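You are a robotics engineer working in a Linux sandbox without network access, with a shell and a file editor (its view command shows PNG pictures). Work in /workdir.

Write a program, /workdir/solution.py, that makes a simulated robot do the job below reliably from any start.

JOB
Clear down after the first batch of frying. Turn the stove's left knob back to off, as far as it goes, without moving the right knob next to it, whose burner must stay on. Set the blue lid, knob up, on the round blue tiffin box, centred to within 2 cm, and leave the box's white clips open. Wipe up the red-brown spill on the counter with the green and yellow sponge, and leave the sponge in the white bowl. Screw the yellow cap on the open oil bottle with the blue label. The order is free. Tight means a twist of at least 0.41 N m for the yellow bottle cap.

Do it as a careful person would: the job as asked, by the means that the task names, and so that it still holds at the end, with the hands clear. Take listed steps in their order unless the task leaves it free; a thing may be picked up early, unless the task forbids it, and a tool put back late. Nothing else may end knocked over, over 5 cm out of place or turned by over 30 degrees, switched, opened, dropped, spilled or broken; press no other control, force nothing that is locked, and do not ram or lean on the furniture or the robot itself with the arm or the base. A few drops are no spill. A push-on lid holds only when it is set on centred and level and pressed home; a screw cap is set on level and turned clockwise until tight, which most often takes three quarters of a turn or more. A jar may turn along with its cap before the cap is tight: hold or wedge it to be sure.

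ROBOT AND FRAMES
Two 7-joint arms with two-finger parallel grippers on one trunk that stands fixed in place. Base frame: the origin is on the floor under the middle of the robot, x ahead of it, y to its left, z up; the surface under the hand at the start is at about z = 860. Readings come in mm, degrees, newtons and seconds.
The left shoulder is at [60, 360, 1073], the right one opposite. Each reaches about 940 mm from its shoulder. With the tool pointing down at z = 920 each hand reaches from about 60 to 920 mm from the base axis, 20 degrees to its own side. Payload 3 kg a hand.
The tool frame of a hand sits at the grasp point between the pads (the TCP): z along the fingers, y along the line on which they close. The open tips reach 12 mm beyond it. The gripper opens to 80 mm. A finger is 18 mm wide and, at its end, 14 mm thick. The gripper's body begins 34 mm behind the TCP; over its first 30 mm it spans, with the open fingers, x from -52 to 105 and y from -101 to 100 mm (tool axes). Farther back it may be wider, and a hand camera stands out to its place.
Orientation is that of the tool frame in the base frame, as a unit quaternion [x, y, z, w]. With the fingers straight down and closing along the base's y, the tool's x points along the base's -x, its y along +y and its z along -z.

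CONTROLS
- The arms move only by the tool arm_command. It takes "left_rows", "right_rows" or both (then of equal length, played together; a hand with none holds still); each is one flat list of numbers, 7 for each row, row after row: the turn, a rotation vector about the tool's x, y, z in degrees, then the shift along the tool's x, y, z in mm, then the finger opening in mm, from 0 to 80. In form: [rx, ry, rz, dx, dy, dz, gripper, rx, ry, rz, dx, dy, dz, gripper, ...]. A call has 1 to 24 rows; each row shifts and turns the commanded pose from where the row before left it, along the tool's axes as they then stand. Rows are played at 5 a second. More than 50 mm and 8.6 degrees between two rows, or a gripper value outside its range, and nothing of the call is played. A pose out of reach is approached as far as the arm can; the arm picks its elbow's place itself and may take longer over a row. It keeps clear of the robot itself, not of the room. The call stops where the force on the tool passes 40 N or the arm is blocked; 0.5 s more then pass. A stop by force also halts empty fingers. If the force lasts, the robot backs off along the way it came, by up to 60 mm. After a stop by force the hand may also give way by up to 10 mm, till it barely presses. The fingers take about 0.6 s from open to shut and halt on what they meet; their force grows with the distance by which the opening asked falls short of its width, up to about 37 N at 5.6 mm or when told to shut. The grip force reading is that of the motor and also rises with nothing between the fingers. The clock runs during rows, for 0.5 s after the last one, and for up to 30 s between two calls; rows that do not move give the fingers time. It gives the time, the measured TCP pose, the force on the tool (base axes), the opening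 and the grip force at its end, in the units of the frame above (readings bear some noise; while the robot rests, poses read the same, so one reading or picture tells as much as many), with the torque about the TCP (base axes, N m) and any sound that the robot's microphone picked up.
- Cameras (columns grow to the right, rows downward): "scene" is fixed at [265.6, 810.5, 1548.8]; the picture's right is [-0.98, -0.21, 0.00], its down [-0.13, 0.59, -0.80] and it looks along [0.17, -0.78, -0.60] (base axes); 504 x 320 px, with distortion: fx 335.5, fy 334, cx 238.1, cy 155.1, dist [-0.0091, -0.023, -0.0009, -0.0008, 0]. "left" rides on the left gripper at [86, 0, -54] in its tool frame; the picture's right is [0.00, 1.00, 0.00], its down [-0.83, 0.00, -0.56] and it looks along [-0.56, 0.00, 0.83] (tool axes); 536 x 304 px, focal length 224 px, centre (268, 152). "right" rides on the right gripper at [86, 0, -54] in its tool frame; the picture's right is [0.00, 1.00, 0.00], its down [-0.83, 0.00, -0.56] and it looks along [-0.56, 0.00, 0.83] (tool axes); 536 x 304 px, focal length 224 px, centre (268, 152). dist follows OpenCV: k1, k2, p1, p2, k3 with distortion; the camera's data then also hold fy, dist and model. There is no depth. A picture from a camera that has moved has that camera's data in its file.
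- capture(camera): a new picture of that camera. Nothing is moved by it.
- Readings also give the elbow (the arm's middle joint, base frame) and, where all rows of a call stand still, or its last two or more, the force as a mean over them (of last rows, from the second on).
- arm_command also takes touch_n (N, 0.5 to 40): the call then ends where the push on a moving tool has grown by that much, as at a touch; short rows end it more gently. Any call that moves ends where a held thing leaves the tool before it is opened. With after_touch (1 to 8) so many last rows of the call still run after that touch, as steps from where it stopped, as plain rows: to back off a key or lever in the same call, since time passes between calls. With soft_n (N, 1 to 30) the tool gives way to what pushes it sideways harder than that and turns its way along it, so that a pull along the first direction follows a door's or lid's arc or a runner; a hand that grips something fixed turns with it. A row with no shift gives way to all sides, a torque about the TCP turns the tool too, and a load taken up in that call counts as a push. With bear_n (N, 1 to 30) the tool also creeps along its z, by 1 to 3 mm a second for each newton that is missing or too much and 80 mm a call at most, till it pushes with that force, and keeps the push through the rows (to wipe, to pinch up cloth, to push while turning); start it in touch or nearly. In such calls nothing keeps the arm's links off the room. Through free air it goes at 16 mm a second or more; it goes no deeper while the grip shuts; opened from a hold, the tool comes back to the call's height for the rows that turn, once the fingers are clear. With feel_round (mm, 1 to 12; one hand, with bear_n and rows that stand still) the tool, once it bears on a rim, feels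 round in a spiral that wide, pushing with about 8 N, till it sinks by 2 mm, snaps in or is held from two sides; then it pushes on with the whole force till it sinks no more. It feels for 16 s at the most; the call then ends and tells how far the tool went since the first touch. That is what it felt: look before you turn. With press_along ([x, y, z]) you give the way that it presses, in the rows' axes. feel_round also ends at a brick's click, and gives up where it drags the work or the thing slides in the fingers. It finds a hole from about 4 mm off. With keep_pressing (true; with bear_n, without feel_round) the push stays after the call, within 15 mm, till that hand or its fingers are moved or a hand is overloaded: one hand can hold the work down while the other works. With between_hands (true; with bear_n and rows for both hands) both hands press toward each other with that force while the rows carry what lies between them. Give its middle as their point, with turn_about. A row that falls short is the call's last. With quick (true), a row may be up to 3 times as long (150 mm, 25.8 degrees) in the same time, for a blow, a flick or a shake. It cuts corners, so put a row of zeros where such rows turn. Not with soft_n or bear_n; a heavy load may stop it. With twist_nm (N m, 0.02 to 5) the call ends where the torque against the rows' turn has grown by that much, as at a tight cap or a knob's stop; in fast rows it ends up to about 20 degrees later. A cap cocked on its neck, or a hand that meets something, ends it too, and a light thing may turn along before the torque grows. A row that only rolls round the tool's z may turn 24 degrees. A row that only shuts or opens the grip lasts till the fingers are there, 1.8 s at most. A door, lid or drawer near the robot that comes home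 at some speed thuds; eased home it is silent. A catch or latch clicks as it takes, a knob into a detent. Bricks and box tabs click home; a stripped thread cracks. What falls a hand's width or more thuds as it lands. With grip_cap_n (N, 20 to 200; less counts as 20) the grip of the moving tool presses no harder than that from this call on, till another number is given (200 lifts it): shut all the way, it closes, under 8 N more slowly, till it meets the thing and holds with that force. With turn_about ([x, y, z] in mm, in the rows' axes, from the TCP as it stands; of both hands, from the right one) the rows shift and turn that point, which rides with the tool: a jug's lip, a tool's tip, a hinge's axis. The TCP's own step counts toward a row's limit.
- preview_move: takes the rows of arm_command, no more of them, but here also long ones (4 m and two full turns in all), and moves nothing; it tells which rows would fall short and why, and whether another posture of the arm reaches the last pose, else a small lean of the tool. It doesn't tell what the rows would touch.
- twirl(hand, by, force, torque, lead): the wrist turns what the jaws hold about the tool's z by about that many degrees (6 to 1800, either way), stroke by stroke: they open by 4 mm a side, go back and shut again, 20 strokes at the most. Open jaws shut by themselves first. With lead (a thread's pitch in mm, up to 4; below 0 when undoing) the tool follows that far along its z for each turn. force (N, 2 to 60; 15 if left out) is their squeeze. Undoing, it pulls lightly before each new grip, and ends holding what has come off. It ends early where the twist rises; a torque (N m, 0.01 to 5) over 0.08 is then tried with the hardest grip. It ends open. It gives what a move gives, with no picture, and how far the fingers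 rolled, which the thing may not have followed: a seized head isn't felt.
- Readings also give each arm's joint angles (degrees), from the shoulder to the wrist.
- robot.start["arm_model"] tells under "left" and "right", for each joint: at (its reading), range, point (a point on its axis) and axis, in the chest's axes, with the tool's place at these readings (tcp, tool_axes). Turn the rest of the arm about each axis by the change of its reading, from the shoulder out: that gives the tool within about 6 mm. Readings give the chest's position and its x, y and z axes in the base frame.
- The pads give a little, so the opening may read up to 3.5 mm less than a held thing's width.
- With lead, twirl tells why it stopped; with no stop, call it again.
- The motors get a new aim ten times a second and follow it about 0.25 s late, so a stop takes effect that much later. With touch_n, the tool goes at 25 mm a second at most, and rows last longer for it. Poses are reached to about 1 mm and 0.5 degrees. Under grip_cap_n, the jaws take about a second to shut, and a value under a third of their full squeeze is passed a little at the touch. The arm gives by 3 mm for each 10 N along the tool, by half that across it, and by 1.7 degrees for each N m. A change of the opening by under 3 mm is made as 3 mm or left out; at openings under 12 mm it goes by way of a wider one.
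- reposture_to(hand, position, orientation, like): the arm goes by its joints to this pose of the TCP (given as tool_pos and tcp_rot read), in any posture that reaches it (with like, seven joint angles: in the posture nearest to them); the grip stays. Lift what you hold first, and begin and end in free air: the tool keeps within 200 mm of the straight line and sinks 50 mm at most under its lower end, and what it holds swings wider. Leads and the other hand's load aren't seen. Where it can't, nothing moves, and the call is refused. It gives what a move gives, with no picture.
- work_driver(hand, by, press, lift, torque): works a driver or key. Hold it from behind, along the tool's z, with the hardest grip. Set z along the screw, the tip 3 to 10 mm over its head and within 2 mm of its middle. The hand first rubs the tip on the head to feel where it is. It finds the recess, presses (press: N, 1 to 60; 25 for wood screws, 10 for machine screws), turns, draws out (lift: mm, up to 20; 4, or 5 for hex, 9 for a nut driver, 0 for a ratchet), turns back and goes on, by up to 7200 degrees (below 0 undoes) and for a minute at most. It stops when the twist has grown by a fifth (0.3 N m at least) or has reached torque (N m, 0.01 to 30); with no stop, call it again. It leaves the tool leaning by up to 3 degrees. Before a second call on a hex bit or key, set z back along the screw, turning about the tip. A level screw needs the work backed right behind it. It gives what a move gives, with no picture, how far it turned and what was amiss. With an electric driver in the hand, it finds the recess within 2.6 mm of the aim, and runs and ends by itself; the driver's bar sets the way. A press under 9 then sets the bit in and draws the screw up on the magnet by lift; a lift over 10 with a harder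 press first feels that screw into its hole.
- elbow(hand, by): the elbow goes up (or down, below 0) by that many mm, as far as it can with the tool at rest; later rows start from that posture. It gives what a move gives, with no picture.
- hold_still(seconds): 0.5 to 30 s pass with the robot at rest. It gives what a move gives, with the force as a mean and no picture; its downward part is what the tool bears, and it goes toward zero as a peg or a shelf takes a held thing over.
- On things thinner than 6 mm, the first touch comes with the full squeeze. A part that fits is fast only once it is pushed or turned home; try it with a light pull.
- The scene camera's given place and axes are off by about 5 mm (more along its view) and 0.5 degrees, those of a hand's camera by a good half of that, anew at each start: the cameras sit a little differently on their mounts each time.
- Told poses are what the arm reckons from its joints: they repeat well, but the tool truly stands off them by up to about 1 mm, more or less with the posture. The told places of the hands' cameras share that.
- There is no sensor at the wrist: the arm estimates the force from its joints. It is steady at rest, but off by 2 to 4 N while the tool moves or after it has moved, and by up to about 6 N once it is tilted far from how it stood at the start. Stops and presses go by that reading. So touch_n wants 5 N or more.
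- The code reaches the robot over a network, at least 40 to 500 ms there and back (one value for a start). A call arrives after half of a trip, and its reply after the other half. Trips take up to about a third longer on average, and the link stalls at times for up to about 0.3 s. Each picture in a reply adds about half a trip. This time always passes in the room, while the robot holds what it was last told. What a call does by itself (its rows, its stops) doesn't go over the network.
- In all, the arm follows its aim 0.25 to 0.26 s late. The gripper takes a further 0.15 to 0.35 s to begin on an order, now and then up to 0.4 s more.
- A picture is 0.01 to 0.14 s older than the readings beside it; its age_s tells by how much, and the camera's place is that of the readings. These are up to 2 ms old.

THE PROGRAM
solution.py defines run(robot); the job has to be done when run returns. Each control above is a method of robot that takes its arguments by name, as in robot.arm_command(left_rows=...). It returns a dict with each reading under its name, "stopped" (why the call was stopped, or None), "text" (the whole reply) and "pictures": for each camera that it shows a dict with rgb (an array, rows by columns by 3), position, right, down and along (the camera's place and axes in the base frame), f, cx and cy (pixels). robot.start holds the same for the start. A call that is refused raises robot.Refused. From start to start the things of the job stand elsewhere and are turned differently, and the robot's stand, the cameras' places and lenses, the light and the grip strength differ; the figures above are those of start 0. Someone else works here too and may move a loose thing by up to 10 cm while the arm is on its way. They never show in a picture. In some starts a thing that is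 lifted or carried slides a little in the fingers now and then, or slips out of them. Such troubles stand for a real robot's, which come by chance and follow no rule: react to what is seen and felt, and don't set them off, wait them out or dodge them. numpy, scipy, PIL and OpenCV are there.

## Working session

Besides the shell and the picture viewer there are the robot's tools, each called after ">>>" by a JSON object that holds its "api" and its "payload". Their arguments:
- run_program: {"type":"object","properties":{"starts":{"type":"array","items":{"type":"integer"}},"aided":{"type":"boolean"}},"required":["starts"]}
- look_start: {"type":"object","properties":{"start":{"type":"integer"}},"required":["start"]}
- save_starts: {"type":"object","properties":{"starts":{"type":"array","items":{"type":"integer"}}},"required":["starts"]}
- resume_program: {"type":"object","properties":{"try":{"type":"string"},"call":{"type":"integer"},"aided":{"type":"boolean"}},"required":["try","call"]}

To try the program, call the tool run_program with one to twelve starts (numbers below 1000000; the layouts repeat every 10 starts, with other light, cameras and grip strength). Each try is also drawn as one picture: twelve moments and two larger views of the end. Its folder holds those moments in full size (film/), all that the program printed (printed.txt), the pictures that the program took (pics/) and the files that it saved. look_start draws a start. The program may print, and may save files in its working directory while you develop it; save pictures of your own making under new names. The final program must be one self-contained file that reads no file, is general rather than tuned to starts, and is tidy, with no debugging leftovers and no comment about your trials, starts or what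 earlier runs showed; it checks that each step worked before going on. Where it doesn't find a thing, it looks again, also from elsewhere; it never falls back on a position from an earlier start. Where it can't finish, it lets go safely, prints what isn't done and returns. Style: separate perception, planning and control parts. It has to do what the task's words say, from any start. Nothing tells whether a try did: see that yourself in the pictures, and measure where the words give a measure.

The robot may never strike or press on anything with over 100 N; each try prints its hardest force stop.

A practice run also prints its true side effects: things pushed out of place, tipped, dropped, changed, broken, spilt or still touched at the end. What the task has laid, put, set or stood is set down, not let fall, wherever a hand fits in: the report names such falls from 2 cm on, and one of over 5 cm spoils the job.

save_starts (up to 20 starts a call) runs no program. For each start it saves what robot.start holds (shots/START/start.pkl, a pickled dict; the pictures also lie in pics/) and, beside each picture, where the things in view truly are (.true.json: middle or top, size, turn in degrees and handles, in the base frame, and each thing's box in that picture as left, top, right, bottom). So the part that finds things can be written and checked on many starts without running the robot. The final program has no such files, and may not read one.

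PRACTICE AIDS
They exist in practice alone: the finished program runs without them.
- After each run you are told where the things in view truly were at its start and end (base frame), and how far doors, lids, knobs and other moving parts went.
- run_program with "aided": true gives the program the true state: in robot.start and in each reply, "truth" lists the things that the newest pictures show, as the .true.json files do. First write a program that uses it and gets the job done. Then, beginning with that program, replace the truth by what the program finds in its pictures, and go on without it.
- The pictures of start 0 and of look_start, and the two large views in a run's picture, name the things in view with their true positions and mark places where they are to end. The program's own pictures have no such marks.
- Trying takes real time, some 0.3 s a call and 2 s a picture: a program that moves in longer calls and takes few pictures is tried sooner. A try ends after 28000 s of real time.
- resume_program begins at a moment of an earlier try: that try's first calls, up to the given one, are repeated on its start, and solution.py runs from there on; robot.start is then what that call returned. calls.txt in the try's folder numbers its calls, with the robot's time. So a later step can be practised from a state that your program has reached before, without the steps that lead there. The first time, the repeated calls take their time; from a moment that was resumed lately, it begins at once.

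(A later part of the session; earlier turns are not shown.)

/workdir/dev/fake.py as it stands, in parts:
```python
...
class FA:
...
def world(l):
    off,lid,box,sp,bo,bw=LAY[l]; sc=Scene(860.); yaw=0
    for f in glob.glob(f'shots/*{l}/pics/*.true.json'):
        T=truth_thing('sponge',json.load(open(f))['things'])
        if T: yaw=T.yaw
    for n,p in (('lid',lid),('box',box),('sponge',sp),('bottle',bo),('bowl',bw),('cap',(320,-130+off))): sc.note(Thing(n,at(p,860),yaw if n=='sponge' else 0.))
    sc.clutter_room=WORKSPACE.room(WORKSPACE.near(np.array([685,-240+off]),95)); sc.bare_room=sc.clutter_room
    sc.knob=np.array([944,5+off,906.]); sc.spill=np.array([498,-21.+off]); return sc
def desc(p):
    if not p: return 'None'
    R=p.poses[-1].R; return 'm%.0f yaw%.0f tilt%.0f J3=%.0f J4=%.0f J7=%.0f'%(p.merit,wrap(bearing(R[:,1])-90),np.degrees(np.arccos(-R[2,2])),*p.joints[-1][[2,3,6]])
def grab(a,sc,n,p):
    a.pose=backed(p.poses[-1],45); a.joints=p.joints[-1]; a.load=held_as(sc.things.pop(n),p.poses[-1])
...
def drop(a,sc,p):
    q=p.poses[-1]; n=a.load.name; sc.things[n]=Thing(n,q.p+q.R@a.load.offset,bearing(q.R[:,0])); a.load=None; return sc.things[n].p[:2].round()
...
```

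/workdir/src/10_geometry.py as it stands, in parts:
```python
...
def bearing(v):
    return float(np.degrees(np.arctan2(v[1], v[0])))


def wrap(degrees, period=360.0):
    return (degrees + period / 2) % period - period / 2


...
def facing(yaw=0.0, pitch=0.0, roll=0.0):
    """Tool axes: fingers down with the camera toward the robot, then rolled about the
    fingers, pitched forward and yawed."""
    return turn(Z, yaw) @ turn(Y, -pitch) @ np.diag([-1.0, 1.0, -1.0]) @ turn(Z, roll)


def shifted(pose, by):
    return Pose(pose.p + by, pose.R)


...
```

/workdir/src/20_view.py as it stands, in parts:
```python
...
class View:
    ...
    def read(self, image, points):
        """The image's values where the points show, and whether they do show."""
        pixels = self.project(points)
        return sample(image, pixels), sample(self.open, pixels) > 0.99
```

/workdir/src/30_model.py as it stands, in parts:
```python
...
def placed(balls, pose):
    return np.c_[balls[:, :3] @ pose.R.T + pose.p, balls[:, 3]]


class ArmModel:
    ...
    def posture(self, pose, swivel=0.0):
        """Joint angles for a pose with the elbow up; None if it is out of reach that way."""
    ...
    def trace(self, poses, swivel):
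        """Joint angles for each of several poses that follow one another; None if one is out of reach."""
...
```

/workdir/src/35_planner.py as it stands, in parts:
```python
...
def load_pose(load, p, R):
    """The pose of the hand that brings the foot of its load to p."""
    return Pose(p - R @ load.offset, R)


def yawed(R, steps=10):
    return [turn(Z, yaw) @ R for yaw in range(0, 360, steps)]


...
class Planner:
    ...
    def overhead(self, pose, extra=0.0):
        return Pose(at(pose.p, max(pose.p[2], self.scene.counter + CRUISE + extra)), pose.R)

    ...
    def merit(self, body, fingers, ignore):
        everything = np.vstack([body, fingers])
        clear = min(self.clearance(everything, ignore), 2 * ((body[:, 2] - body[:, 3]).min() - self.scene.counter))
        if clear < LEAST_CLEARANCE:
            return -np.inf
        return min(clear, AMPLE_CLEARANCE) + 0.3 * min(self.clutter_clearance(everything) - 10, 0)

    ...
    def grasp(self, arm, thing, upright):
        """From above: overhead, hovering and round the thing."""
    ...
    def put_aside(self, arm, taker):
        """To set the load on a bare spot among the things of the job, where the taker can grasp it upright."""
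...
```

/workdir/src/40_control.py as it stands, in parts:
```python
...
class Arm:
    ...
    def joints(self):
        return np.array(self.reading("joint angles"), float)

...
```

```bash
cd /workdir; cat src/40_control.py src/50_job.py
```

```text
# ======================================================================================
# Control
# ======================================================================================

class Trouble(Exception):
    """A step did not go as planned."""


class Link:
    """The robot and its latest readings."""

    def __init__(self, robot):
        self.robot, self.readings = robot, robot.start

    def call(self, control, **arguments):
        try:
            self.readings = getattr(self.robot, control)(**arguments)
        except self.robot.Refused as refusal:
            raise Trouble(f"{control} was refused: {refusal}") from refusal
        return self.readings

    def picture(self, camera):
        return self.robot.capture(camera=camera)["pictures"][camera]


class Arm:
    ROWS_PER_CALL, TURN_PER_ROW = 24, 8.0

    def __init__(self, link, hand):
        self.link, self.hand = link, hand
        self.model = ArmModel(link.robot.start, hand)
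        self.aim, self.opening = self.pose, 80.0
        self.mount = np.zeros(6)
        self.load = None
        self.way_out = None

    def reading(self, name):
        return self.link.readings[f"{self.hand}_{name}"]

    @property
    def pose(self):
        return Pose(np.array(self.reading("tool_pos"), float), Rotation.from_quat(self.reading("tcp_rot")).as_matrix())

    @property
    def joints(self):
        return np.array(self.reading("joint angles"), float)

    @property
    def gap(self):
        return self.reading("finger_gap")

    def holds(self, name):
        return GRIPS[name].least_gap < self.gap < 50 and self.reading("finger_force") > 2.5

    def view(self, of_load=False):
        covers = finger_hulls(self.gap) + ([self.load.points * (1.05, 1.05, 1)] if self.load and not of_load else [])
        pose = self.pose
        return View(self.link.picture(self.hand), self.mount, [cover @ pose.R.T + pose.p for cover in covers])

    def rows_through(self, poses, step):
        """Rows from the commanded pose through these, each with the pose that it leads to."""
        now, rows = self.aim, []
        for pose in poses:
            spin = Rotation.from_matrix(now.R.T @ pose.R).as_rotvec(degrees=True)
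            count = max(1, int(np.ceil(max(distance(pose.p, now.p) / step, np.linalg.norm(spin) / self.TURN_PER_ROW))))
            shift, rotation = (pose.p - now.p) / count, Rotation.from_rotvec(spin / count, degrees=True).as_matrix()
            for _ in range(count):
                row = [*(spin / count), *(shift @ now.R), self.opening]
                now = Pose(now.p + shift, now.R @ rotation)
                rows.append((row, now))
        return rows

    def play(self, poses, step, **options):
        """Goes through the poses; tells whether it was stopped on the way."""
        rows = self.rows_through(poses, step)
        for first in range(0, len(rows), self.ROWS_PER_CALL):
            batch = rows[first:first + self.ROWS_PER_CALL]
            reply = self.link.call("arm_command", **options,
                                   **{f"{self.hand}_rows": [float(value) for row, _ in batch for value in row]})
            self.aim = batch[-1][1]
            astray = distance(self.aim.p, self.pose.p) > (15 if "bear_n" in options else 8)
            if reply["stopped"] or astray:
                break
        if reply["stopped"] or "bear_n" in options or distance(self.aim.p, self.pose.p) > 2:
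            self.aim = self.pose
        if self.load and not self.holds(self.load.name):
            name, self.load = self.load.name, None
            raise Trouble(f"the {name} slipped out of the {self.hand} hand")
        return bool(reply["stopped"]) or astray

    def move(self, *poses, step=None, **options):
        """Goes through the poses in free air."""
        if self.play(poses, step or (25 if self.load else 40), **options) and distance(self.pose.p, poses[-1].p) > 8:
            raise Trouble(f"the {self.hand} hand was stopped short: {self.link.readings['stopped'] or 'out of reach'}")

    def settle(self, pose, step=20):
        """Goes to a pose and takes out what error is left."""
        self.move(pose, step=step)
        if distance(self.pose.p, pose.p) > 0.9:
            self.aim = self.pose
            self.move(pose)

    def touch(self, pose, step, force=6.0):
        """Goes toward a pose until it meets something; tells whether it did."""
        return self.play([pose], step, touch_n=force)

    def stay(self, rows, **options):
        return self.play([self.aim] * rows, 1.0, **options)

    def grip(self, opening, most=200.0):
        self.opening = opening
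        self.stay(1, grip_cap_n=most)

    def release(self, opening):
        self.load = None
        self.grip(opening)

    def travel(self, pose, joints):
        """Goes by the joints to a pose high over the counter, in the planned posture."""
        self.link.call("reposture_to", hand=self.hand, position=pose.p.tolist(), like=joints.tolist(),
                       orientation=Rotation.from_matrix(pose.R).as_quat().tolist())
        arrived = distance(self.pose.p, pose.p) < 8
        self.aim = pose if arrived else self.pose
        if not arrived:
            raise Trouble(f"the {self.hand} hand did not get to where it was sent")

    def twirl(self, degrees, lead, torque):
        """Turns what is between the fingers. Gives how far they rolled and whether the torque was reached."""
        self.load = None
        text = self.link.call("twirl", hand=self.hand, by=degrees, force=20, lead=lead, torque=torque)["text"]
        self.aim, self.opening = self.pose, float(np.clip(self.gap, 0, 80))
        rolled = re.search(r"fingers rolled: (-?[\d.]+)", text)
        return abs(float(rolled.group(1))) if rolled else 0.0, "rose to the torque" in text


# ======================================================================================
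# The job: looking, fetching and setting down
# ======================================================================================

COUNTER_HEIGHT = 860.0
# Further places to look from: ahead, out to the arm's side, height over the counter, and yaw.
LOOKOUTS = [(330, 60, 340, 0), (580, 240, 340, 0), (330, 470, 340, 0), (520, 20, 340, 40), (420, 200, 340, -40)]


class Worker:
    def __init__(self, robot):
        link = Link(robot)
        self.arms = [Arm(link, hand) for hand in HANDS]
        self.scene = Scene(COUNTER_HEIGHT)
        self.planner = Planner(self.scene)

    def other(self, arm):
        return self.arms[1 - self.arms.index(arm)]

    def nearer_arm(self, p):
        return min(self.arms, key=lambda arm: distance(arm.model.shoulder, p))

    def rise(self, arm):
        if arm.way_out:
            pose, arm.way_out = arm.way_out, None
            arm.move(pose, step=15)
        if self.planner.overhead(arm.pose).p[2] > arm.pose.p[2] + 35:
            arm.move(self.planner.overhead(arm.aim))

    def go(self, arm, plan):
        """Brings the hand to the first pose of a plan."""
        if plan is None:
            raise Trouble(f"the {arm.hand} hand has no clear way there")
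        pose, joints = plan.poses[0], plan.joints[0]
        if arm.load:
            arm.move(*self.planner.carry(arm, pose, joints))
        elif distance(arm.pose.p, pose.p) > 3 or np.abs(arm.joints - joints).max() > 4:
            self.rise(arm)
            arm.travel(pose, joints)

    def rest(self, arm):
        self.go(arm, self.planner.lookout(arm))

    def recognise(self, views, wanted=(), **options):
        """Notes the things that the views show. Gives the sightings of the wanted ones."""
        held = [arm.load.name for arm in self.arms if arm.load]
        sightings = {}
        for name in SHAPES:
            known = self.scene.things.get(name)
            if name in held or not (known or name in wanted):
                continue
            found = [find(views, name, z, known and known._replace(p=at(known.p, z)), **(options if name in wanted else {}))
                     for z in self.scene.levels(name)]
            best = max(filter(None, found), key=lambda sighting: sighting.support, default=None)
            if best and name in wanted:
                sightings[name] = best
            if best and (name in wanted or best.support > 0.7 and distance(best.thing.p, known.p) > 15):
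                self.scene.note(best.thing)
        return sightings

    def look(self, arm, name):
        return self.recognise([arm.view()], [name], least_shown=0.25 if arm.load else 0.45).get(name)

    def survey(self):
        """Looks over the whole counter from both resting places. Gives the views."""
        scene = self.scene
        for arm in self.arms:
            self.rest(arm)
        views = [arm.view() for arm in self.arms]
        self.recognise(views, SHAPES)
        things = list(scene.things.values())
        scene.bare_room = WORKSPACE.room(other_things(views, scene.counter, things))
        scene.clutter_room = WORKSPACE.room(other_things(views, scene.counter + CLUTTER_HEIGHT - 15, things))
        return views

    def search(self, detect, what):
        """Looks from place after place until detect finds what it is after in the views taken so far."""
        views = self.survey()
        for lookout, arm in itertools.product(LOOKOUTS, self.arms):
            found = detect(views)
            if found is not None:
                return found
            plan = self.planner.lookout(arm, *lookout)
            if plan and not arm.load:
                self.go(arm, plan)
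                views.append(arm.view())
                self.rest(arm)
        raise Trouble(f"the {what} is not to be seen")

    def locate(self, name, afresh=False):
        if afresh:
            self.scene.things.pop(name, None)
        if name not in self.scene.things:
            self.search(lambda views: self.recognise(views[-2:], [name]).get(name), name)
        return self.scene.things[name]

    def calibrate_cameras(self):
        """Each hand looks at a round thing from several sides, which tells how its camera sits on its mount."""
        self.survey()
        for arm in self.arms:
            for _ in range(3):
                thing = min(map(self.locate, ("lid", "bowl")), key=lambda thing: distance(thing.p, arm.model.shoulder))
                sightings = []
                for plan in self.planner.views_round(arm, thing):
                    self.go(arm, plan)
                    sightings += filter(None, [find([arm.view()], thing.name, thing.p[2], thing, any_height=True)])
                self.rest(arm)
                mount, counter, misfit = calibrate(sightings, self.scene.counter) if len(sightings) > 3 else (0, 0, np.inf)
                if misfit < 1.0:
                    arm.mount, self.scene.counter = mount, counter
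                    break
                self.locate(thing.name, afresh=True)
        self.scene.things.clear()

    def approach(self, arm, name, plan_for):
        """Follows a plan for a thing up to its last pose but one, looking at each and planning anew if the thing
        has been moved. Gives the last pose, set right by the last look; None if there is no plan."""
        for _ in range(5):
            thing = self.locate(name)
            plan = plan_for(thing)
            if plan is None:
                return None
            self.go(arm, plan)
            seen, shift = None, np.zeros(3)
            for index, pose in enumerate(plan.poses[:-1]):
                if index:
                    arm.settle(shifted(pose, shift), step=25)
                if index == 1:
                    arm.way_out = None if arm.load else arm.aim
                seen = self.look(arm, name)
                if seen:
                    shift = seen.thing.p - thing.p
                    if np.linalg.norm(shift) > 12 or abs(wrap(seen.thing.yaw - thing.yaw, 180)) > 10:
                        break
            else:
                if seen:
                    return shifted(plan.poses[-1], shift)
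            self.rise(arm)
            if not seen:
                self.locate(name, afresh=True)
        raise Trouble(f"the {name} could not be closed in on")

    def pick(self, arm, name, upright):
        """Grasps a thing and lifts it a little; False if this hand has no clear grasp on it."""
        grip = GRIPS[name]
        arm.opening = grip.wide
        pose = self.approach(arm, name, lambda thing: self.planner.grasp(arm, thing, upright))
        if pose is None:
            return False
        thing = self.scene.things[name]
        arm.settle(backed(pose, height_of(name) - grip.height + 25))
        if arm.touch(pose, 4.0, force=10) and distance(arm.pose.p, pose.p) > 5:
            raise Trouble(f"the fingers met something before they were round the {name}")
        arm.grip(grip.shut, most=200 if name == "lid" else 25)
        if not arm.holds(name):
            raise Trouble(f"the fingers closed without the {name}")
        load = held_as(self.scene.things.pop(name), arm.pose)
        arm.load, arm.way_out = load._replace(offset=load.offset * (1, 0, 1)), None
        arm.move(backed(arm.aim, 45), step=12)
        return thing is not None

    def fetch(self, arm, name, upright=True):
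        """Gets a thing into this hand, by way of a better spot if it is out of reach or too close to another."""
        if arm.load and arm.load.name == name:
            return
        holder = next((a for a in self.arms if a.load and a.load.name == name), None)
        if not holder:
            if self.pick(arm, name, upright):
                return
            for helper in (arm, self.other(arm)):
                self.rest(self.other(helper))
                if self.pick(helper, name, upright=False):
                    holder = helper
                    break
            else:
                raise Trouble(f"neither hand has a clear grasp on the {name}")
        self.put_aside(holder, arm)
        if holder is not arm:
            self.rest(holder)
        if not self.pick(arm, name, upright):
            raise Trouble(f"the {arm.hand} hand has no clear grasp on the {name}")

    def check_load(self, arm):
        """Measures where the load sits in the fingers by now; tells whether it looks as it should."""
        pose, load = arm.pose, arm.load
        expected = Thing(load.name, pose.p + pose.R @ load.offset, 0.0)
        seen = fit(arm.view(of_load=True), expected, any_height=True, least_shown=0.3)
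        if seen:
            load = held_as(seen.thing, pose)
            arm.load = load._replace(offset=load.offset * (1, 0, 1))
        return seen is not None

    def lower(self, arm, pose):
        """Lowers the load until it bears. Gives how far above the pose that was; None if it met nothing."""
        arm.settle(shifted(pose, 14 * Z), step=15)
        return arm.pose.p[2] - pose.p[2] if arm.touch(shifted(pose, -10 * Z), 1.5) else None

    def let_go(self, arm):
        """Opens the fingers round the load, notes where it stands and backs out."""
        pose, load = arm.pose, arm.load
        self.scene.things[load.name] = Thing(load.name, pose.p + pose.R @ load.offset, bearing(pose.R[:, 0]))
        arm.release(min(GRIPS[load.name].wide, 72))
        arm.move(backed(arm.aim, 60), step=15)

    def put_aside(self, arm, taker):
        plan = self.planner.put_aside(arm, taker)
        self.go(arm, plan)
        self.lower(arm, plan.poses[-1])
        name = arm.load.name
        self.let_go(arm)
        self.scene.things[name].p[2] = self.scene.counter

    def make_safe(self):
        """After trouble: sets down what is held, lets go of the rest and brings both hands clear."""
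        for arm in sorted(self.arms, key=lambda arm: -arm.pose.p[2]):
            with contextlib.suppress(Trouble):
                if not arm.load:
                    arm.release(80 if arm.gap > 50 else 60)
                self.rise(arm) if arm.load else self.rest(arm)
        for arm in self.arms:
            with contextlib.suppress(Trouble):
                if arm.load:
                    self.put_aside(arm, arm)
                self.rest(arm)
```

```bash
cd /workdir; cat src/60_steps.py; cat dev/fake.py dev/lib.py dev/data.py
```

```text
# ======================================================================================
# The job: its steps
# ======================================================================================

CAP_TORQUE, CAP_LEAD = 0.65, 3.5


def find_knob(worker, arm):
    """Looks along the back of the counter for the stove's panel. Gives the views that show it."""
    scene, views = worker.scene, []
    for x, y in ((690, 200), (690, 40), (620, -100), (740, 120), (600, 330)):
        plan = worker.planner.reach(arm, Pose(np.array([x, y, scene.counter + CRUISE]), facing(0, 25)))
        if plan:
            worker.go(arm, plan)
            views.append(arm.view())
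            scene.knob = find_left_knob(views[-3:], scene.counter) if len(views) > 1 else None
            if scene.knob is not None:
                return views[-3:]
    raise Trouble("the stove's knobs are not to be seen")


def sweep_bar(arm, knob, R):
    """Feels for the front of the bar, then pushes its upper end over and down with a fingertip.
    Tells whether the knob came up against its stop."""
    def place(ahead, right, up):
        return knob_pose(knob, R, ahead, right, up)

    arm.settle(place(-14, 0, 0), step=12)
    if not arm.touch(place(10, 0, 0), 0.6):
        return False
    front = arm.pose.p[0] - place(0, 0, 0).p[0]
    arm.move(place(front - 5, 0, 0), step=5)
    arm.settle(place(front - 5, -27, 10), step=8)
    arm.settle(place(front + 3.5, -27, 10), step=3)
    arm.move(place(front + 3.5, 15, 10), step=2.5)
    stopped = arm.touch(place(front + 3.5, 15, -8), 0.8, force=11)
    arm.move(shifted(arm.aim, 4 * Z), place(front - 15, 15, 10), step=4)
    return stopped


def turn_knob_off(worker):
    scene, arm = worker.scene, worker.arms[0]
    worker.survey()
    arm.grip(80)
    views = find_knob(worker, arm)
    plan = worker.planner.knob(arm, scene.knob)
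    worker.go(arm, plan)
    before = plan.poses[1]
    arm.move(before, step=25)
    arm.way_out, at_stop = before, False
    for attempt in range(4):
        view = arm.view()
        knob = find_left_knob([views[0], views[-1], view, view], scene.counter, scene.knob)
        if knob is None:
            raise Trouble("the knobs do not show from close by")
        scene.knob = knob
        short = wrap(BAR_AT_OFF - bar_angle(view, knob), 180)
        if at_stop and abs(short) < 8:
            return
        if attempt < 3:
            at_stop = sweep_bar(arm, knob, before.R)
            arm.move(before, step=15)
    raise Trouble("the knob's bar does not point to off")


def stains_in(worker, view):
    scene = worker.scene
    return find_stains(view, scene.spill, scene.counter, scene.things.values())


def wipe_spill(worker):
    scene, planner = worker.scene, worker.planner
    if scene.spill is None:
        scene.spill = worker.search(lambda views: find_spill(views, scene.counter, scene.things.values()), "spill")
    stains = max((stains_in(worker, view) for view in worker.survey()), key=lambda seen: seen[1])[0]
    if len(stains) < 100:
        stains = scene.spill + 35 * np.array([heading(a) for a in range(0, 360, 30)])
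    plans = [planner.wipe(arm, stains) for arm in worker.arms]
    arm = worker.arms[0 if plans[0] and (not plans[1] or plans[0].merit > plans[1].merit - 15) else 1]
    worker.fetch(arm, "sponge")
    for _ in range(5):
        worker.recognise([worker.other(arm).view()])
        plan = planner.wipe(arm, stains)
        worker.go(arm, plan)
        middle, *laps = planner.rubbing(stains, arm.load, plan.poses[0].R)
        if worker.lower(arm, middle) is None:
            raise Trouble("the sponge did not meet the counter")
        arm.stay(12, bear_n=8)
        depth = arm.pose.p[2] - middle.p[2]
        for lap in np.array_split(np.arange(len(laps)), 4):
            arm.play([Pose(at(laps[i].p, arm.aim.p[2]), laps[i].R) for i in lap], 10, bear_n=8)
        if depth < -14:
            raise Trouble("the sponge has slid up in the fingers")
        above = planner.overhead(load_pose(arm.load, at(scene.spill, scene.counter), middle.R), 15)
        arm.move(shifted(middle, 45 * Z), Pose(at(middle.p, above.p[2]), middle.R), shifted(above, -25 * above.R[:, 0]))
        stains, shown = stains_in(worker, arm.view())
        if len(stains) < 12 and shown > 0.6:
            return
        if len(stains) < 12:
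            stains = max((stains_in(worker, view) for view in worker.survey()), key=lambda seen: seen[1])[0]
        if len(stains) < 12:
            return
    raise Trouble("stains are left on the counter")


def stow_sponge(worker):
    scene, planner = worker.scene, worker.planner
    if not any(arm.load for arm in worker.arms):
        worker.survey()
    arm = worker.nearer_arm(worker.locate("bowl").p)
    worker.fetch(arm, "sponge")
    pose = worker.approach(arm, "bowl", lambda bowl: planner.put(
        arm, bowl.p + SPONGE_SEAT * Z, ("bowl",), hover=80, looking=True))
    if pose is None:
        raise Trouble("there is no clear way into the bowl")
    bowl = scene.things["bowl"]
    arm.move(shifted(pose, 25 * Z), step=15)
    if arm.touch(pose, 2.5) and arm.pose.p[2] > pose.p[2] + 14:
        raise Trouble("the sponge met something above its place in the bowl")
    worker.let_go(arm)
    del scene.things["sponge"]
    arm.move(shifted(arm.aim, 80 * Z))
    if not lies_in_bowl(arm.view(), bowl):
        raise Trouble("the sponge is not in the bowl")


def seat_cap(worker, arm, bottle):
    """Sets the held cap on the neck, feeling round for it if it lands on the rim."""
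    for radius in (6, 9, 12):
        worker.check_load(arm)
        seated = load_pose(arm.load, bottle.p + CAP_SEAT * Z, arm.aim.R)
        arm.settle(shifted(seated, 22 * Z), step=10)
        if arm.touch(shifted(seated, -8 * Z), 1.0):
            if arm.pose.p[2] > seated.p[2] + 4.5:
                arm.stay(4, bear_n=10, feel_round=radius)
            if arm.pose.p[2] < seated.p[2] + 4.5:
                return
        arm.move(Pose(at(arm.aim.p, seated.p[2] + 40), arm.aim.R), step=8)
    raise Trouble("the cap does not go onto the neck")


def screw_cap_on(worker):
    scene, planner = worker.scene, worker.planner
    worker.survey()
    holder, arm = worker.arms
    if planner.hold_bottle(holder, worker.locate("bottle")) is None:
        holder, arm = arm, holder
    worker.fetch(arm, "cap")
    bottle = worker.locate("bottle")
    waiting = bottle.p + (0, 150 * np.sign(arm.model.shoulder[1]), 0)
    worker.go(arm, planner.put(arm, at(waiting, bottle.p[2] + NECK_TOP), hover=50))
    holder.opening = 80
    pose = worker.approach(holder, "bottle", lambda bottle: planner.hold_bottle(holder, bottle))
    if pose is None:
        raise Trouble("there is no clear way to hold the bottle")
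    bottle = scene.things["bottle"]
    holder.move(pose, step=8)
    holder.grip(0, most=25)
    if not 50 < holder.gap < 76:
        raise Trouble("the fingers closed without the bottle")
    worker.go(arm, planner.put(arm, bottle.p + NECK_TOP * Z, ("bottle",), hover=40))
    seat_cap(worker, arm, bottle)
    cap = arm.pose.p + arm.pose.R @ arm.load.offset
    arm.release(48)
    arm.settle(Pose(cap + GRIPS["cap"].height * Z, arm.aim.R), step=3)
    total, tight = 0.0, False
    for _ in range(3):
        rolled, tight = arm.twirl(720, CAP_LEAD, CAP_TORQUE)
        total += rolled
        if tight:
            break
    arm.grip(60)
    arm.move(shifted(arm.aim, 60 * Z), step=15)
    holder.grip(80)
    if not tight or total < 180:
        raise Trouble("the cap did not screw down")
    scene.things.pop("cap", None)


def close_box(worker):
    scene, planner = worker.scene, worker.planner
    worker.survey()
    arm = worker.nearer_arm(worker.locate("box").p)
    worker.fetch(arm, "lid", upright=False)
    for attempt in range(3):
        if worker.approach(arm, "box", lambda box: planner.put(
                arm, box.p + LID_SEAT * Z, ("box",), hover=110, looking=True)) is None:
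            raise Trouble("there is no clear way onto the box")
        box = scene.things["box"]
        worker.check_load(arm)
        high = worker.lower(arm, load_pose(arm.load, box.p + LID_SEAT * Z, arm.aim.R))
        if high is not None and (high < 3.5 or attempt == 2):
            break
        worker.rise(arm)
    else:
        raise Trouble("the lid did not meet the box")
    worker.let_go(arm)
    arm.move(shifted(arm.aim, 50 * Z))
    seen = worker.look(arm, "lid")
    if not seen or distance(seen.thing.p, box.p + LID_SEAT * Z) > 8:
        raise Trouble("the lid does not sit in the middle of the box")


STEPS = [("calibrate the hand cameras", Worker.calibrate_cameras),
         ("turn the left knob off", turn_knob_off),
         ("wipe up the spill", wipe_spill),
         ("leave the sponge in the bowl", stow_sponge),
         ("screw the cap on the oil bottle", screw_cap_on),
         ("set the lid on the box", close_box)]


def run(robot):
    worker = Worker(robot)
    for what, step in STEPS:
        for _ in range(4):
            try:
                step(worker)
            except Trouble as trouble:
                print(f"Trying to {what}: {trouble}.")
                worker.make_safe()
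            else:
                print(f"Done: {what}.")
                break
        else:
            print(f"NOT DONE: {what}.")
    worker.make_safe()
exec(open('/workdir/dev/data.py').read())
LAY={0:(0,(325,308),(626,216),(319,7),(406,-117),(385,-388)),1:(50,(320,211),(570,243),(318,76),(314,-173),(396,-414)),2:(100,(455,273),(762,283),(387,59),(436,-71),(345,-338)),3:(100,(386,390),(730,315),(362,72),(412,-147),(410,-331)),4:(0,(349,285),(568,132),(275,72),(454,-218),(397,-372)),5:(50,(309,357),(668,266),(365,98),(314,-169),(400,-380)),6:(100,(314,291),(515,253),(320,96),(475,-112),(380,-330)),7:(100,(385,274),(599,272),(311,110),(358,-104),(318,-315)),8:(100,(401,318),(658,301),(306,165),(400,-71),(380,-330)),9:(100,(441,279),(428,489),(364,93),(451,-49),(330,-183))}
class FA:
    def __init__(s,h): s.hand=h; s.model=ArmModel(load_start(0),h); s.load=None
def world(l):
    off,lid,box,sp,bo,bw=LAY[l]; sc=Scene(860.); yaw=0
    for f in glob.glob(f'shots/*{l}/pics/*.true.json'):
        T=truth_thing('sponge',json.load(open(f))['things'])
        if T: yaw=T.yaw
    for n,p in (('lid',lid),('box',box),('sponge',sp),('bottle',bo),('bowl',bw),('cap',(320,-130+off))): sc.note(Thing(n,at(p,860),yaw if n=='sponge' else 0.))
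    sc.clutter_room=WORKSPACE.room(WORKSPACE.near(np.array([685,-240+off]),95)); sc.bare_room=sc.clutter_room
    sc.knob=np.array([944,5+off,906.]); sc.spill=np.array([498,-21.+off]); return sc
def desc(p):
    if not p: return 'None'
    R=p.poses[-1].R; return 'm%.0f yaw%.0f tilt%.0f J3=%.0f J4=%.0f J7=%.0f'%(p.merit,wrap(bearing(R[:,1])-90),np.degrees(np.arccos(-R[2,2])),*p.joints[-1][[2,3,6]])
def grab(a,sc,n,p):
    a.pose=backed(p.poses[-1],45); a.joints=p.joints[-1]; a.load=held_as(sc.things.pop(n),p.poses[-1])
def arrive(a,P,p):
    w=P.carry(a,p.poses[0],p.joints[0]); a.pose=p.poses[0]; a.joints=p.joints[0]; return 'z%.0f'%w[0].p[2]
def drop(a,sc,p):
    q=p.poses[-1]; n=a.load.name; sc.things[n]=Thing(n,q.p+q.R@a.load.offset,bearing(q.R[:,0])); a.load=None; return sc.things[n].p[:2].round()
if __name__=='__main__':
  L,R=FA('left'),FA('right')
  for l in map(int,sys.argv[1:] or range(10)):
    t=time.time(); sc=world(l); P=Planner(sc); T=sc.things; L.load=R.load=None
    print(f'L{l} cal',len(P.views_round(L,T['lid'])),len(P.views_round(R,T['bowl'])),'| knob',desc(P.knob(L,sc.knob)))
    st=sc.spill+np.array([heading(a)*(27,38) for a in range(0,360,30)])
    g=P.grasp(L,T['sponge'],True); print('  sponge',desc(g),'| wipe R',desc(P.wipe(R,st)),end=' ')
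    if g:
        grab(L,sc,'sponge',g); w=P.wipe(L,st); print('L',desc(w),arrive(L,P,w),end=' ')
        a=P.put_aside(L,R); print('| aside',a and (round(a.merit),arrive(L,P,a),drop(L,sc,a)),end=' ')
        g=P.grasp(R,T['sponge'],True); grab(R,sc,'sponge',g); b=P.put(R,T['bowl'].p+19*Z,('bowl',),80,True); print('| bowl',desc(b),arrive(R,P,b)); R.load=None
    g=P.grasp(R,T['cap'],True); print('  cap',desc(g),end=' ')
    if not g:
        g=P.grasp(R,T['cap'],False); print('->',desc(g),end=' '); grab(R,sc,'cap',g); a=P.put_aside(R,R); print(round(a.merit),arrive(R,P,a),drop(R,sc,a),end=' '); g=P.grasp(R,T['cap'],True)
    grab(R,sc,'cap',g); w=P.put(R,T['bottle'].p+(0,-150,202),hover=50); arrive(R,P,w); print('| hold',desc(P.hold_bottle(L,T['bottle'])),'| screw',desc(P.put(R,T['bottle'].p+202*Z,('bottle',),40))); R.load=None
    g=P.grasp(L,T['lid'],False); print('  lid',desc(g),end=' '); grab(L,sc,'lid',g); b=P.put(L,T['box'].p+81*Z,('box',),110,True); print('->',desc(b),b and arrive(L,P,b),'%.0fs'%(time.time()-t))
import pickle,glob,json,time,sys
for f in sorted(glob.glob('/workdir/src/*.py')): exec(compile(open(f).read(),f,'exec'))
def load_start(s): return pickle.load(open(f'/workdir/shots/{s}/start.pkl','rb'))
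np.set_printoptions(suppress=True,precision=1,linewidth=200)
exec(open('/workdir/dev/lib.py').read())
NAMES={'lid':'tiffin lid','box':'blue tiffin box','bottle':'blue oil bottle','cap':'yellow bottle cap','sponge':'sponge','bowl':'cereal bowl'}
def truth_thing(name,truth):
    for t in truth or []:
        if t['name']==NAMES[name] and 'centre' in t:
            c=np.array(t['centre'])
            if name=='sponge':
                k=np.array(t['corners'])[:,:2]; e,f=k[1]-k[0],k[2]-k[1]
                return Thing(name,at(c,c[2]-16),bearing(e if np.linalg.norm(e)>np.linalg.norm(f) else f))
            return Thing(name,at(c,t['foot_top_z'][0]),0.)
def fingers(pose,gap):
    one=np.array([[x,gap/2+y,z] for x in(-10,10) for y,z in((0,13),(15,13),(0,-12),(30,-34),(5,-34))])
    return [c@pose.R.T+pose.p for c in (one,one*[1,-1,1])]
def shot_view(sh,mount=np.zeros(6)):
    st,h=sh['state'],sh['cam']; pose=Pose(np.array(st[h+'_tool_pos']),Rotation.from_quat(st[h+'_tcp_rot']).as_matrix())
    return View(sh['pic'],mount,fingers(pose,st[h+'_finger_gap']))
def draw(view,things,col=(255,0,255),s=1):
    im=cv2.resize((255*(view.rgb/255.)**.75).astype(np.uint8),None,fx=s,fy=s,interpolation=cv2.INTER_CUBIC)
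    e=cv2.resize(view.open,None,fx=s,fy=s); im[(e<.5)&ndimage.binary_dilation(e>.5)]=(255,0,0)
    for t in things:
        for u in view.project(set_out(outline(view,t),t)): 
            u=((u+.5)*s-.5).round().astype(int)
            if 0<=u[0]<im.shape[1] and 0<=u[1]<im.shape[0]: im[u[1]:u[1]+2,u[0]:u[0]+2]=col
    return im
def montage(ims,cols,out='dev/a.png'):
    ims=list(ims)
    while len(ims)%cols: ims.append(ims[0]*0)
    cv2.imwrite(out,np.vstack([np.hstack(ims[i:i+cols]) for i in range(0,len(ims),cols)])[:,:,::-1])
```

```bash
cd /workdir; ls runs shots | head -80; ls start0/pics; cat shots/0/pics/000_scene.true.json | head -150
```

```text
runs:
002_start7
003_start0
004_start0
005_start2
006_start6
007_start6
008_start4
009_start0
010_start0
011_start2
012_start2
013_start2
014_start2
015_start2

shots:
0
1
10
11
12
13
14
15
16
17
18
19
2
20
21
22
23
24
25
26
27
28
29
3
30
31
32
33
34
35
36
37
38
39
4
5
6
7
8
9
000_left.json
000_left.png
000_right.json
000_right.png
000_scene.json
000_scene.png
{"time_s": 0.0, "things": [{"name": "left stove knob", "centre": [934.0, 5.0, 906.0], "handles": [[928.0, 5.0, 906.0]], "moves": "turns", "axis": [-1.0, 0.0, 0.0], "pivot": [944.0, 5.0, 906.0], "now": 90.0, "shut_open": [0.0, 170.0], "box": [89, 135, 100, 148]}, {"name": "tiffin lid", "centre": [325.0, 308.0, 879.0], "size": [140.0, 140.0, 38.0], "yaw": 164.0, "tilt": 0, "foot_top_z": [860.0, 898.0], "box": [229, 232, 288, 283]}, {"name": "blue tiffin box", "centre": [626.0, 216.0, 903.0], "size": [138.0, 138.0, 86.0], "yaw": -175.0, "tilt": 0, "foot_top_z": [860.0, 946.0], "box": [125, 172, 182, 229]}, {"name": "sponge", "centre": [319.0, 7.0, 876.0], "corners": [[370.0, -12.0, 863.0], [356.0, 47.0, 877.0], [268.0, 26.0, 889.0], [282.0, -33.0, 877.0]], "top_z": 892.0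, "box": [261, 165, 294, 186]}, {"name": "blue oil bottle", "centre": [406.0, -117.0, 961.0], "size": [71.0, 71.0, 202.0], "yaw": -8.0, "tilt": 0, "foot_top_z": [860.0, 1062.0], "box": [245, 98, 269, 158]}, {"name": "right stove knob", "centre": [934.0, -85.0, 906.0], "handles": [[928.0, -85.0, 906.0]], "moves": "turns", "axis": [-1.0, 0.0, 0.0], "pivot": [944.0, -85.0, 906.0], "now": 90.0, "shut_open": [0.0, 170.0], "box": [103, 122, 113, 133]}, {"name": "side tiffin clip", "centre": [528.0, 200.0, 906.0], "handles": [[518.0, 198.0, 897.0]], "moves": "turns", "axis": [0.16, -0.99, 0.0], "pivot": [554.0, 204.0, 912.0], "now": 100.0, "shut_open": [0.0, 100.0], "box": [180, 194, 200, 206]}, {"name": "kadai pan", "centre": [674.0, -240.0, 908.0], "size": [207.0, 282.0, 93.0], "yaw": -90.0, "tilt": 0, "foot_top_z": [861.0, 955.0], "box": [155, 95, 228, 131]}, {"name": "back tiffin clip", "centre": [694.0, 144.0, 906.0], "handles": [[701.0, 137.0, 897.0]], "moves": "turns", "axis": [0.73, 0.69, 0.0], "pivot": [676.0, 163.0, 912.0], "now": 100.0, "shut_open": [0.0, 100.0]}, {"name": "cereal bowl", "centre": [385.0, -388.0, 894.0], "size": [150.0, 148.0, 68.0], "yaw": -125.0, "tilt": 0, "foot_top_z": [860.0, 928.0], "box": [255, 91, 293, 119]}, {"name": "mustard cup", "centre": [602.0, -401.0, 885.0], "size": [60.0, 60.0, 40.0], "yaw": -90.0, "tilt": 1, "foot_top_z": [865.0, 906.0], "box": [215, 94, 228, 99]}, {"name": "yellow bottle cap", "centre": [320.0, -130.0, 868.0], "size": [33.0, 33.0, 17.0], "yaw": -90.0, "tilt": 0, "foot_top_z": [860.0, 877.0], "box": [277, 146, 286, 156]}, {"name": "front tiffin clip", "centre": [667.0, 307.0, 906.0], "handles": [[671.0, 315.0, 897.0]], "moves": "turns", "axis": [-0.91, 0.42, 0.0], "pivot": [656.0, 282.0, 912.0], "now": 100.0, "shut_open":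 [0.0, 100.0], "box": [114, 210, 138, 230]}, {"name": "cumin cup", "centre": [563.0, -449.0, 885.0], "size": [60.0, 60.0, 40.0], "yaw": -90.0, "tilt": 1, "foot_top_z": [865.0, 905.0], "box": [226, 90, 240, 97]}, {"name": "coriander cup", "centre": [663.0, -411.0, 885.0], "size": [60.0, 60.0, 40.0], "yaw": -90.0, "tilt": 1, "foot_top_z": [865.0, 906.0], "box": [201, 92, 215, 98]}, {"name": "blue work mat", "centre": [734.0, -183.0, 861.0], "size": [410.0, 420.0, 2.0], "yaw": -90.0, "tilt": 0, "foot_top_z": [860.0, 861.0], "box": [95, 104, 238, 172]}]}
```

View /workdir/start0/pics/000_scene.png

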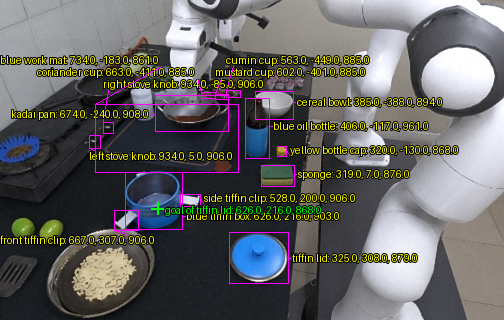

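```bash
cd /workdir; cat > dev/f2.py <<'E'
import sys; sys.argv=sys.argv[:1]; __name__='x'
exec(open('/workdir/dev/fake.py').read())
L,R=FA('left'),FA('right')
sc=world(0); P=Planner(sc); T=sc.things
g=P.grasp(L,T['sponge'],True); grab(L,sc,'sponge',g)
a=P.put_aside(L,R); print(drop(L,sc,a))
g=P.grasp(R,T['sponge'],True); print(desc(g)); grab(R,sc,'sponge',g)
print(R.joints)
for Rr in yawed(R.pose.R,30):
    pose=load_pose(R.load,T['bowl'].p+19*Z,Rr)
    poses=[P.overhead(pose),shifted(pose,80*Z),pose]
    hands=np.vstack([placed(HAND_BODY,p) for p in poses])
    j=R.model.trace(poses,R.joints[2])
    print(round(wrap(bearing(Rr[:,1])-90)), P.merit(hands,hands[:1],('bowl',)), None if j is None else (j[0],j[-1]), R.model.posture(pose,0))
E
python dev/f2.py
```

```text
[330.  43.]
m22 yaw13 tilt0 J3=-50 J4=140 J7=30
[107.9  12.9 -50.  139.9  18.3  33.1  29.7]
13 28.0 None None
43 28.0 None None
73 28.0 None None
103 28.0 None None
133 28.0 None None
163 28.0 None None
-167 28.0 None None
-137 28.0 None None
-107 28.0 None None
-77 28.0 None None
-47 28.0 None None
-17 28.0 None None
```

```bash
cd /workdir; cat >> dev/f2.py <<'E'
m=R.model; print(m.limits, m.rest, m.points, m.axes)
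for x in (300,330,360,385,420,450,500):
    print(x,[ (None if (q:=m.posture(Pose(np.array([x,-388,z]),facing(0)),0)) is None else q.round()) for z in (900,1000,1125)])
E
python dev/f2.py | tail -32; cat dev/kin.py | head -60
```

```text
-167 28.0 None None
-137 28.0 None None
-107 28.0 None None
-77 28.0 None None
-47 28.0 None None
-17 28.0 None None
[[-164.  164.]
 [ -99.   99.]
 [-164.  164.]
 [   6.  174.]
 [-164.  164.]
 [ -33.  179.]
 [-209.  119.]] [  7.2 -16.9   9.6 117.6   2.9  79.3  15.8] [[  60.1 -360.2 1072.9]
 [  60.1 -360.2 1072.9]
 [ -31.2 -371.8 1375.2]
 [  44.3 -348.4 1398.9]
 [ 421.  -237.3 1407.6]
 [ 421.  -237.3 1407.6]
 [ 505.4 -213.3 1300.4]] [[ 0.   0.   1. ]
 [-0.1  1.   0. ]
 [-0.3 -0.   1. ]
 [-0.3  1.  -0. ]
 [ 0.9  0.3 -0.2]
 [-0.3  1.   0. ]
 [-0.  -0.  -1. ]]
300 [None, None, array([ -7., -61.,   0., 158.,   0.,  83.,  -7.])]
330 [None, None, array([ -6., -54.,   0., 155.,   0.,  79.,  -6.])]
360 [None, array([ -5., -41.,   0., 167.,   0.,  54.,  -5.]), array([ -5., -48.,   0., 152.,   0.,  76.,  -5.])]
385 [None, array([ -5., -35.,   0., 163.,   0.,  52.,  -5.]), array([ -5., -43.,   0., 149.,   0.,  74.,  -5.])]
420 [array([ -4., -13.,   0., 163.,   0.,  30.,  -4.]), array([ -4., -28.,   0., 158.,   0.,  50.,  -4.]), array([ -4., -36.,   0., 144.,   0.,  71.,  -4.])]
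450 [array([ -4.,  -8.,   0., 158.,   0.,  30.,  -4.]), array([ -4., -22.,   0., 153.,   0.,  49.,  -4.]), array([ -4., -30.,   0., 140.,   0.,  70.,  -4.])]
500 [array([ -4.,  -0.,   0., 149.,   0.,  32.,  -4.]), array([ -4., -13.,   0., 144.,   0.,  49.,  -4.]), array([ -4., -21.,   0., 132.,   0.,  68.,  -4.])]
class Kin:
    def __init__(s,start,h):
        m=start['arm_model'][h]; c=np.array(start['chest position']); A=np.array(start['chest axes']).T
        s.at=np.array(m['at']); s.lim=np.array(m['range']); s.pt=np.array(m['point'])@A.T+c; s.ax=np.array(m['axis'])@A.T
        s.ax/=np.linalg.norm(s.ax,axis=1)[:,None]
        s.p0=np.array(start[h+'_tool_pos']); s.R0=Rot.from_quat(start[h+'_tcp_rot']).as_matrix()
    def fk(s,q):
        R=np.eye(3); t=np.zeros(3); P=[];A=[]
        Rs=Rot.from_rotvec(s.ax*np.radians(np.array(q)-s.at)[:,None]).as_matrix()
        for i in range(7):
            P.append(R@s.pt[i]+t); A.append(R@s.ax[i])
            t=t+R@(s.pt[i]-Rs[i]@s.pt[i]); R=R@Rs[i]
        return R@s.p0+t,R@s.R0,np.array(P),np.array(A)
    def ik(s,p,R,q,it=60):
        q=np.array(q,float)
        for _ in range(it):
            a,B,P,A=s.fk(q)
            e=np.r_[(p-a)/300,Rot.from_matrix(R@B.T).as_rotvec()]
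            if np.abs(e).max()<1e-3: return q,True
            J=np.vstack([np.cross(A,a-P).T/300,A.T])
            d=J.T@np.linalg.solve(J@J.T+1e-3*np.eye(6),e)
            d*=min(1,0.3/np.abs(d).max())
            q=np.clip(q+np.degrees(d),s.lim[:,0],s.lim[:,1])
        return q,False
def look(eye,target,up_hint):
    """tool pose with camera at eye looking at target; picture's down ~ up_hint"""
    a=unit(np.array(target,float)-eye); d=unit(up_hint-a*(up_hint@a)); r=np.cross(d,a)
    C=np.array([[0,1,0],unit([-.8255,0,-.5644]),unit([-.5644,0,.8255])]).T
    R=np.c_[r,d,a]@C.T
    return np.array(eye,float)-R@[86,0,-54],R
def ik_nom(K,p,R,j3=0.,seed=None):
    best=None
    for j7 in (20,-130,90) if seed is None else (None,):
        q=np.array(K.at if seed is None else seed,float); q[2]=j3
        if j7 is not None: q[6]=j7
        ok=False
        for _ in range(80):
            a,B,P,A=K.fk(q)
            e=np.r_[(p-a)/300,Rot.from_matrix(R@B.T).as_rotvec()]
            if np.abs(e).max()<1e-3: ok=True;break
            J=np.vstack([np.cross(A,a-P).T/300,A.T]); J[:,2]=0
            d=J.T@np.linalg.solve(J@J.T+1e-3*np.eye(6),e)
            d*=min(1,0.3/np.abs(d).max())
            q=np.clip(q+np.degrees(d),K.lim[:,0]+2,K.lim[:,1]-2); q[3]=max(q[3],30)
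        if ok and (best is None or np.abs(q-K.at)[:6].sum()<np.abs(best-K.at)[:6].sum()-1): best=q
    return best
def travel(g,h,p,R,j3=0):
    K=Kin(g.r.start,h) if not hasattr(g,'K') else g.K[h]
    q=ik_nom(K,np.array(p,float),R,j3)
    t=g.last['t']
    g.last=g.r.reposture_to(hand=h,position=[float(v) for v in p],orientation=[float(v) for v in Rot.from_matrix(R).as_quat()],like=[float(v) for v in q])
    a,B=g.pose(h)
    print('travel',h,np.round(a-p,1),np.round(q).astype(int),np.round(g.last[h+'_joint angles']).astype(int),round(g.last['t']-t,1),g.last['stopped'])
```

```bash
cd /workdir; cat > dev/f2.py <<'E'
import sys; sys.argv=sys.argv[:1]; __name__='x'
exec(open('/workdir/dev/fake.py').read())
L,R=FA('left'),FA('right')
m=R.model
for xy in ((318,-315),(385,-388),(330,-183)):
  print(xy)
  for pitch in (0,-10,-20,-30):
    print(pitch,[ (s,None if (q:=m.posture(Pose(at(xy,902),facing(0,pitch)),s)) is None else tuple(q.round().astype(int)[[0,1,3,4,5]].tolist())) for s in (-90,-70,-50,-30,0,30,50,70,90)])
E
python dev/f2.py; cat runs/012_start2/calls.txt | tail -30; cat runs/014_start2/calls.txt | tail -30
```

```text
(318, -315)
0 [(-90, None), (-70, None), (-50, None), (-30, None), (0, None), (30, None), (50, None), (70, None), (90, None)]
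-10 [(-90, None), (-70, (65, -57, 169, -55, 67)), (-50, None), (-30, None), (0, None), (30, None), (50, None), (70, (-47, -58, 168, 58, 70)), (90, None)]
-20 [(-90, None), (-70, (69, -46, 164, -41, 68)), (-50, (52, -30, 166, -22, 58)), (-30, (35, -23, 166, -10, 55)), (0, (8, -21, 167, 4, 54)), (30, (-18, -23, 166, 17, 56)), (50, (-36, -30, 165, 28, 60)), (70, (-53, -47, 163, 46, 72)), (90, None)]
-30 [(-90, None), (-70, (72, -33, 159, -26, 69)), (-50, (55, -20, 160, -11, 64)), (-30, (36, -15, 160, -4, 63)), (0, (8, -13, 160, 4, 63)), (30, (-21, -15, 160, 12, 64)), (50, (-40, -20, 159, 19, 66)), (70, (-58, -33, 158, 33, 73)), (90, None)]
(385, -388)
0 [(-90, None), (-70, (53, -42, 165, -56, 49)), (-50, (36, -27, 167, -36, 36)), (-30, (20, -22, 168, -20, 32)), (0, None), (30, (-30, -22, 168, 20, 32)), (50, (-46, -27, 167, 36, 36)), (70, (-63, -42, 165, 56, 49)), (90, None)]
-10 [(-90, None), (-70, (58, -35, 159, -43, 55)), (-50, (41, -22, 161, -24, 46)), (-30, (23, -17, 162, -14, 44)), (0, (-5, -15, 162, -1, 43)), (30, (-32, -17, 162, 11, 43)), (50, (-50, -22, 161, 22, 46)), (70, (-67, -35, 160, 41, 54)), (90, None)]
-20 [(-90, None), (-70, (62, -24, 154, -27, 60)), (-50, (44, -14, 155, -14, 56)), (-30, (25, -11, 155, -8, 55)), (0, (-4, -9, 155, -2, 54)), (30, (-33, -11, 155, 5, 54)), (50, (-52, -14, 155, 11, 55)), (70, (-71, -24, 154, 24, 58)), (90, None)]
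-30 [(-90, None), (-70, (65, -9, 148, -10, 66)), (-50, (46, -5, 148, -6, 65)), (-30, (26, -4, 148, -4, 65)), (0, (-4, -3, 148, -2, 65)), (30, (-34, -4, 148, 0, 65)), (50, (-54, -5, 148, 1, 65)), (70, (-73, -9, 148, 6, 65)), (90, None)]
(330, -183)
0 [(-90, None), (-70, (91, -43, 165, -57, 50)), (-50, (74, -28, 168, -36, 37)), (-30, (58, -22, 169, -21, 32)), (0, None), (30, (9, -22, 169, 21, 32)), (50, (-8, -28, 168, 36, 37)), (70, (-25, -43, 165, 57, 50)), (90, None)]
-10 [(-90, None), (-70, (92, -37, 161, -39, 51)), (-50, (76, -23, 163, -19, 43)), (-30, (59, -18, 164, -6, 41)), (0, (32, -16, 164, 8, 41)), (30, (4, -18, 163, 21, 43)), (50, (-14, -23, 162, 32, 47)), (70, (-32, -38, 160, 50, 58)), (90, None)]
-20 [(-90, None), (-70, (94, -28, 157, -20, 54)), (-50, (76, -17, 158, -4, 51)), (-30, (58, -13, 158, 4, 51)), (0, (29, -11, 158, 12, 52)), (30, (0, -13, 157, 20, 54)), (50, (-19, -16, 157, 27, 56)), (70, (-38, -28, 155, 40, 63)), (90, None)]
-30 [(-90, None), (-70, (95, -15, 152, 0, 60)), (-50, (76, -8, 151, 8, 61)), (-30, (56, -6, 151, 12, 62)), (0, (27, -5, 151, 15, 62)), (30, (-3, -6, 151, 18, 63)), (50, (-23, -8, 151, 21, 64)), (70, (-42, -14, 150, 28, 67)), (90, None)]
7 22.8 s capture
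8 25.1 s arm_command
9 28.3 s arm_command
10 31.6 s arm_command
11 33.8 s arm_command
12 34.1 s capture
13 36.5 s arm_command
14 39.3 s arm_command
15 40.8 s arm_command
16 45.0 s arm_command
17 47.2 s arm_command
18 47.6 s capture
19 50.0 s arm_command
20 53.1 s arm_command
21 54.6 s arm_command
22 58.6 s arm_command
23 60.9 s arm_command
24 61.2 s capture
25 63.7 s arm_command
26 66.8 s arm_command
27 68.3 s arm_command
28 72.1 s arm_command
29 74.3 s arm_command
30 74.6 s capture
31 80.4 s arm_command
32 81.6 s arm_command
33 84.3 s arm_command
34 86.4 s arm_command
35 90.0 s arm_command
36 90.3 s capture
16 30.1 s capture
17 33.0 s arm_command
18 34.4 s arm_command
19 34.7 s capture
20 38.6 s arm_command
21 39.0 s capture
22 41.2 s arm_command
23 41.5 s capture
24 46.5 s arm_command
25 46.8 s capture
26 48.2 s arm_command
27 50.6 s arm_command
28 50.9 s capture
29 53.9 s arm_command
30 56.3 s reposture_to
31 56.7 s capture
32 67.3 s arm_command
33 69.0 s arm_command
34 71.8 s arm_command
35 75.2 s arm_command
36 75.7 s capture
37 78.1 s arm_command
38 78.4 s capture
39 84.2 s arm_command
40 88.8 s arm_command
41 89.2 s capture
42 90.8 s arm_command
43 91.1 s capture
44 94.5 s arm_command
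45 94.8 s capture
```

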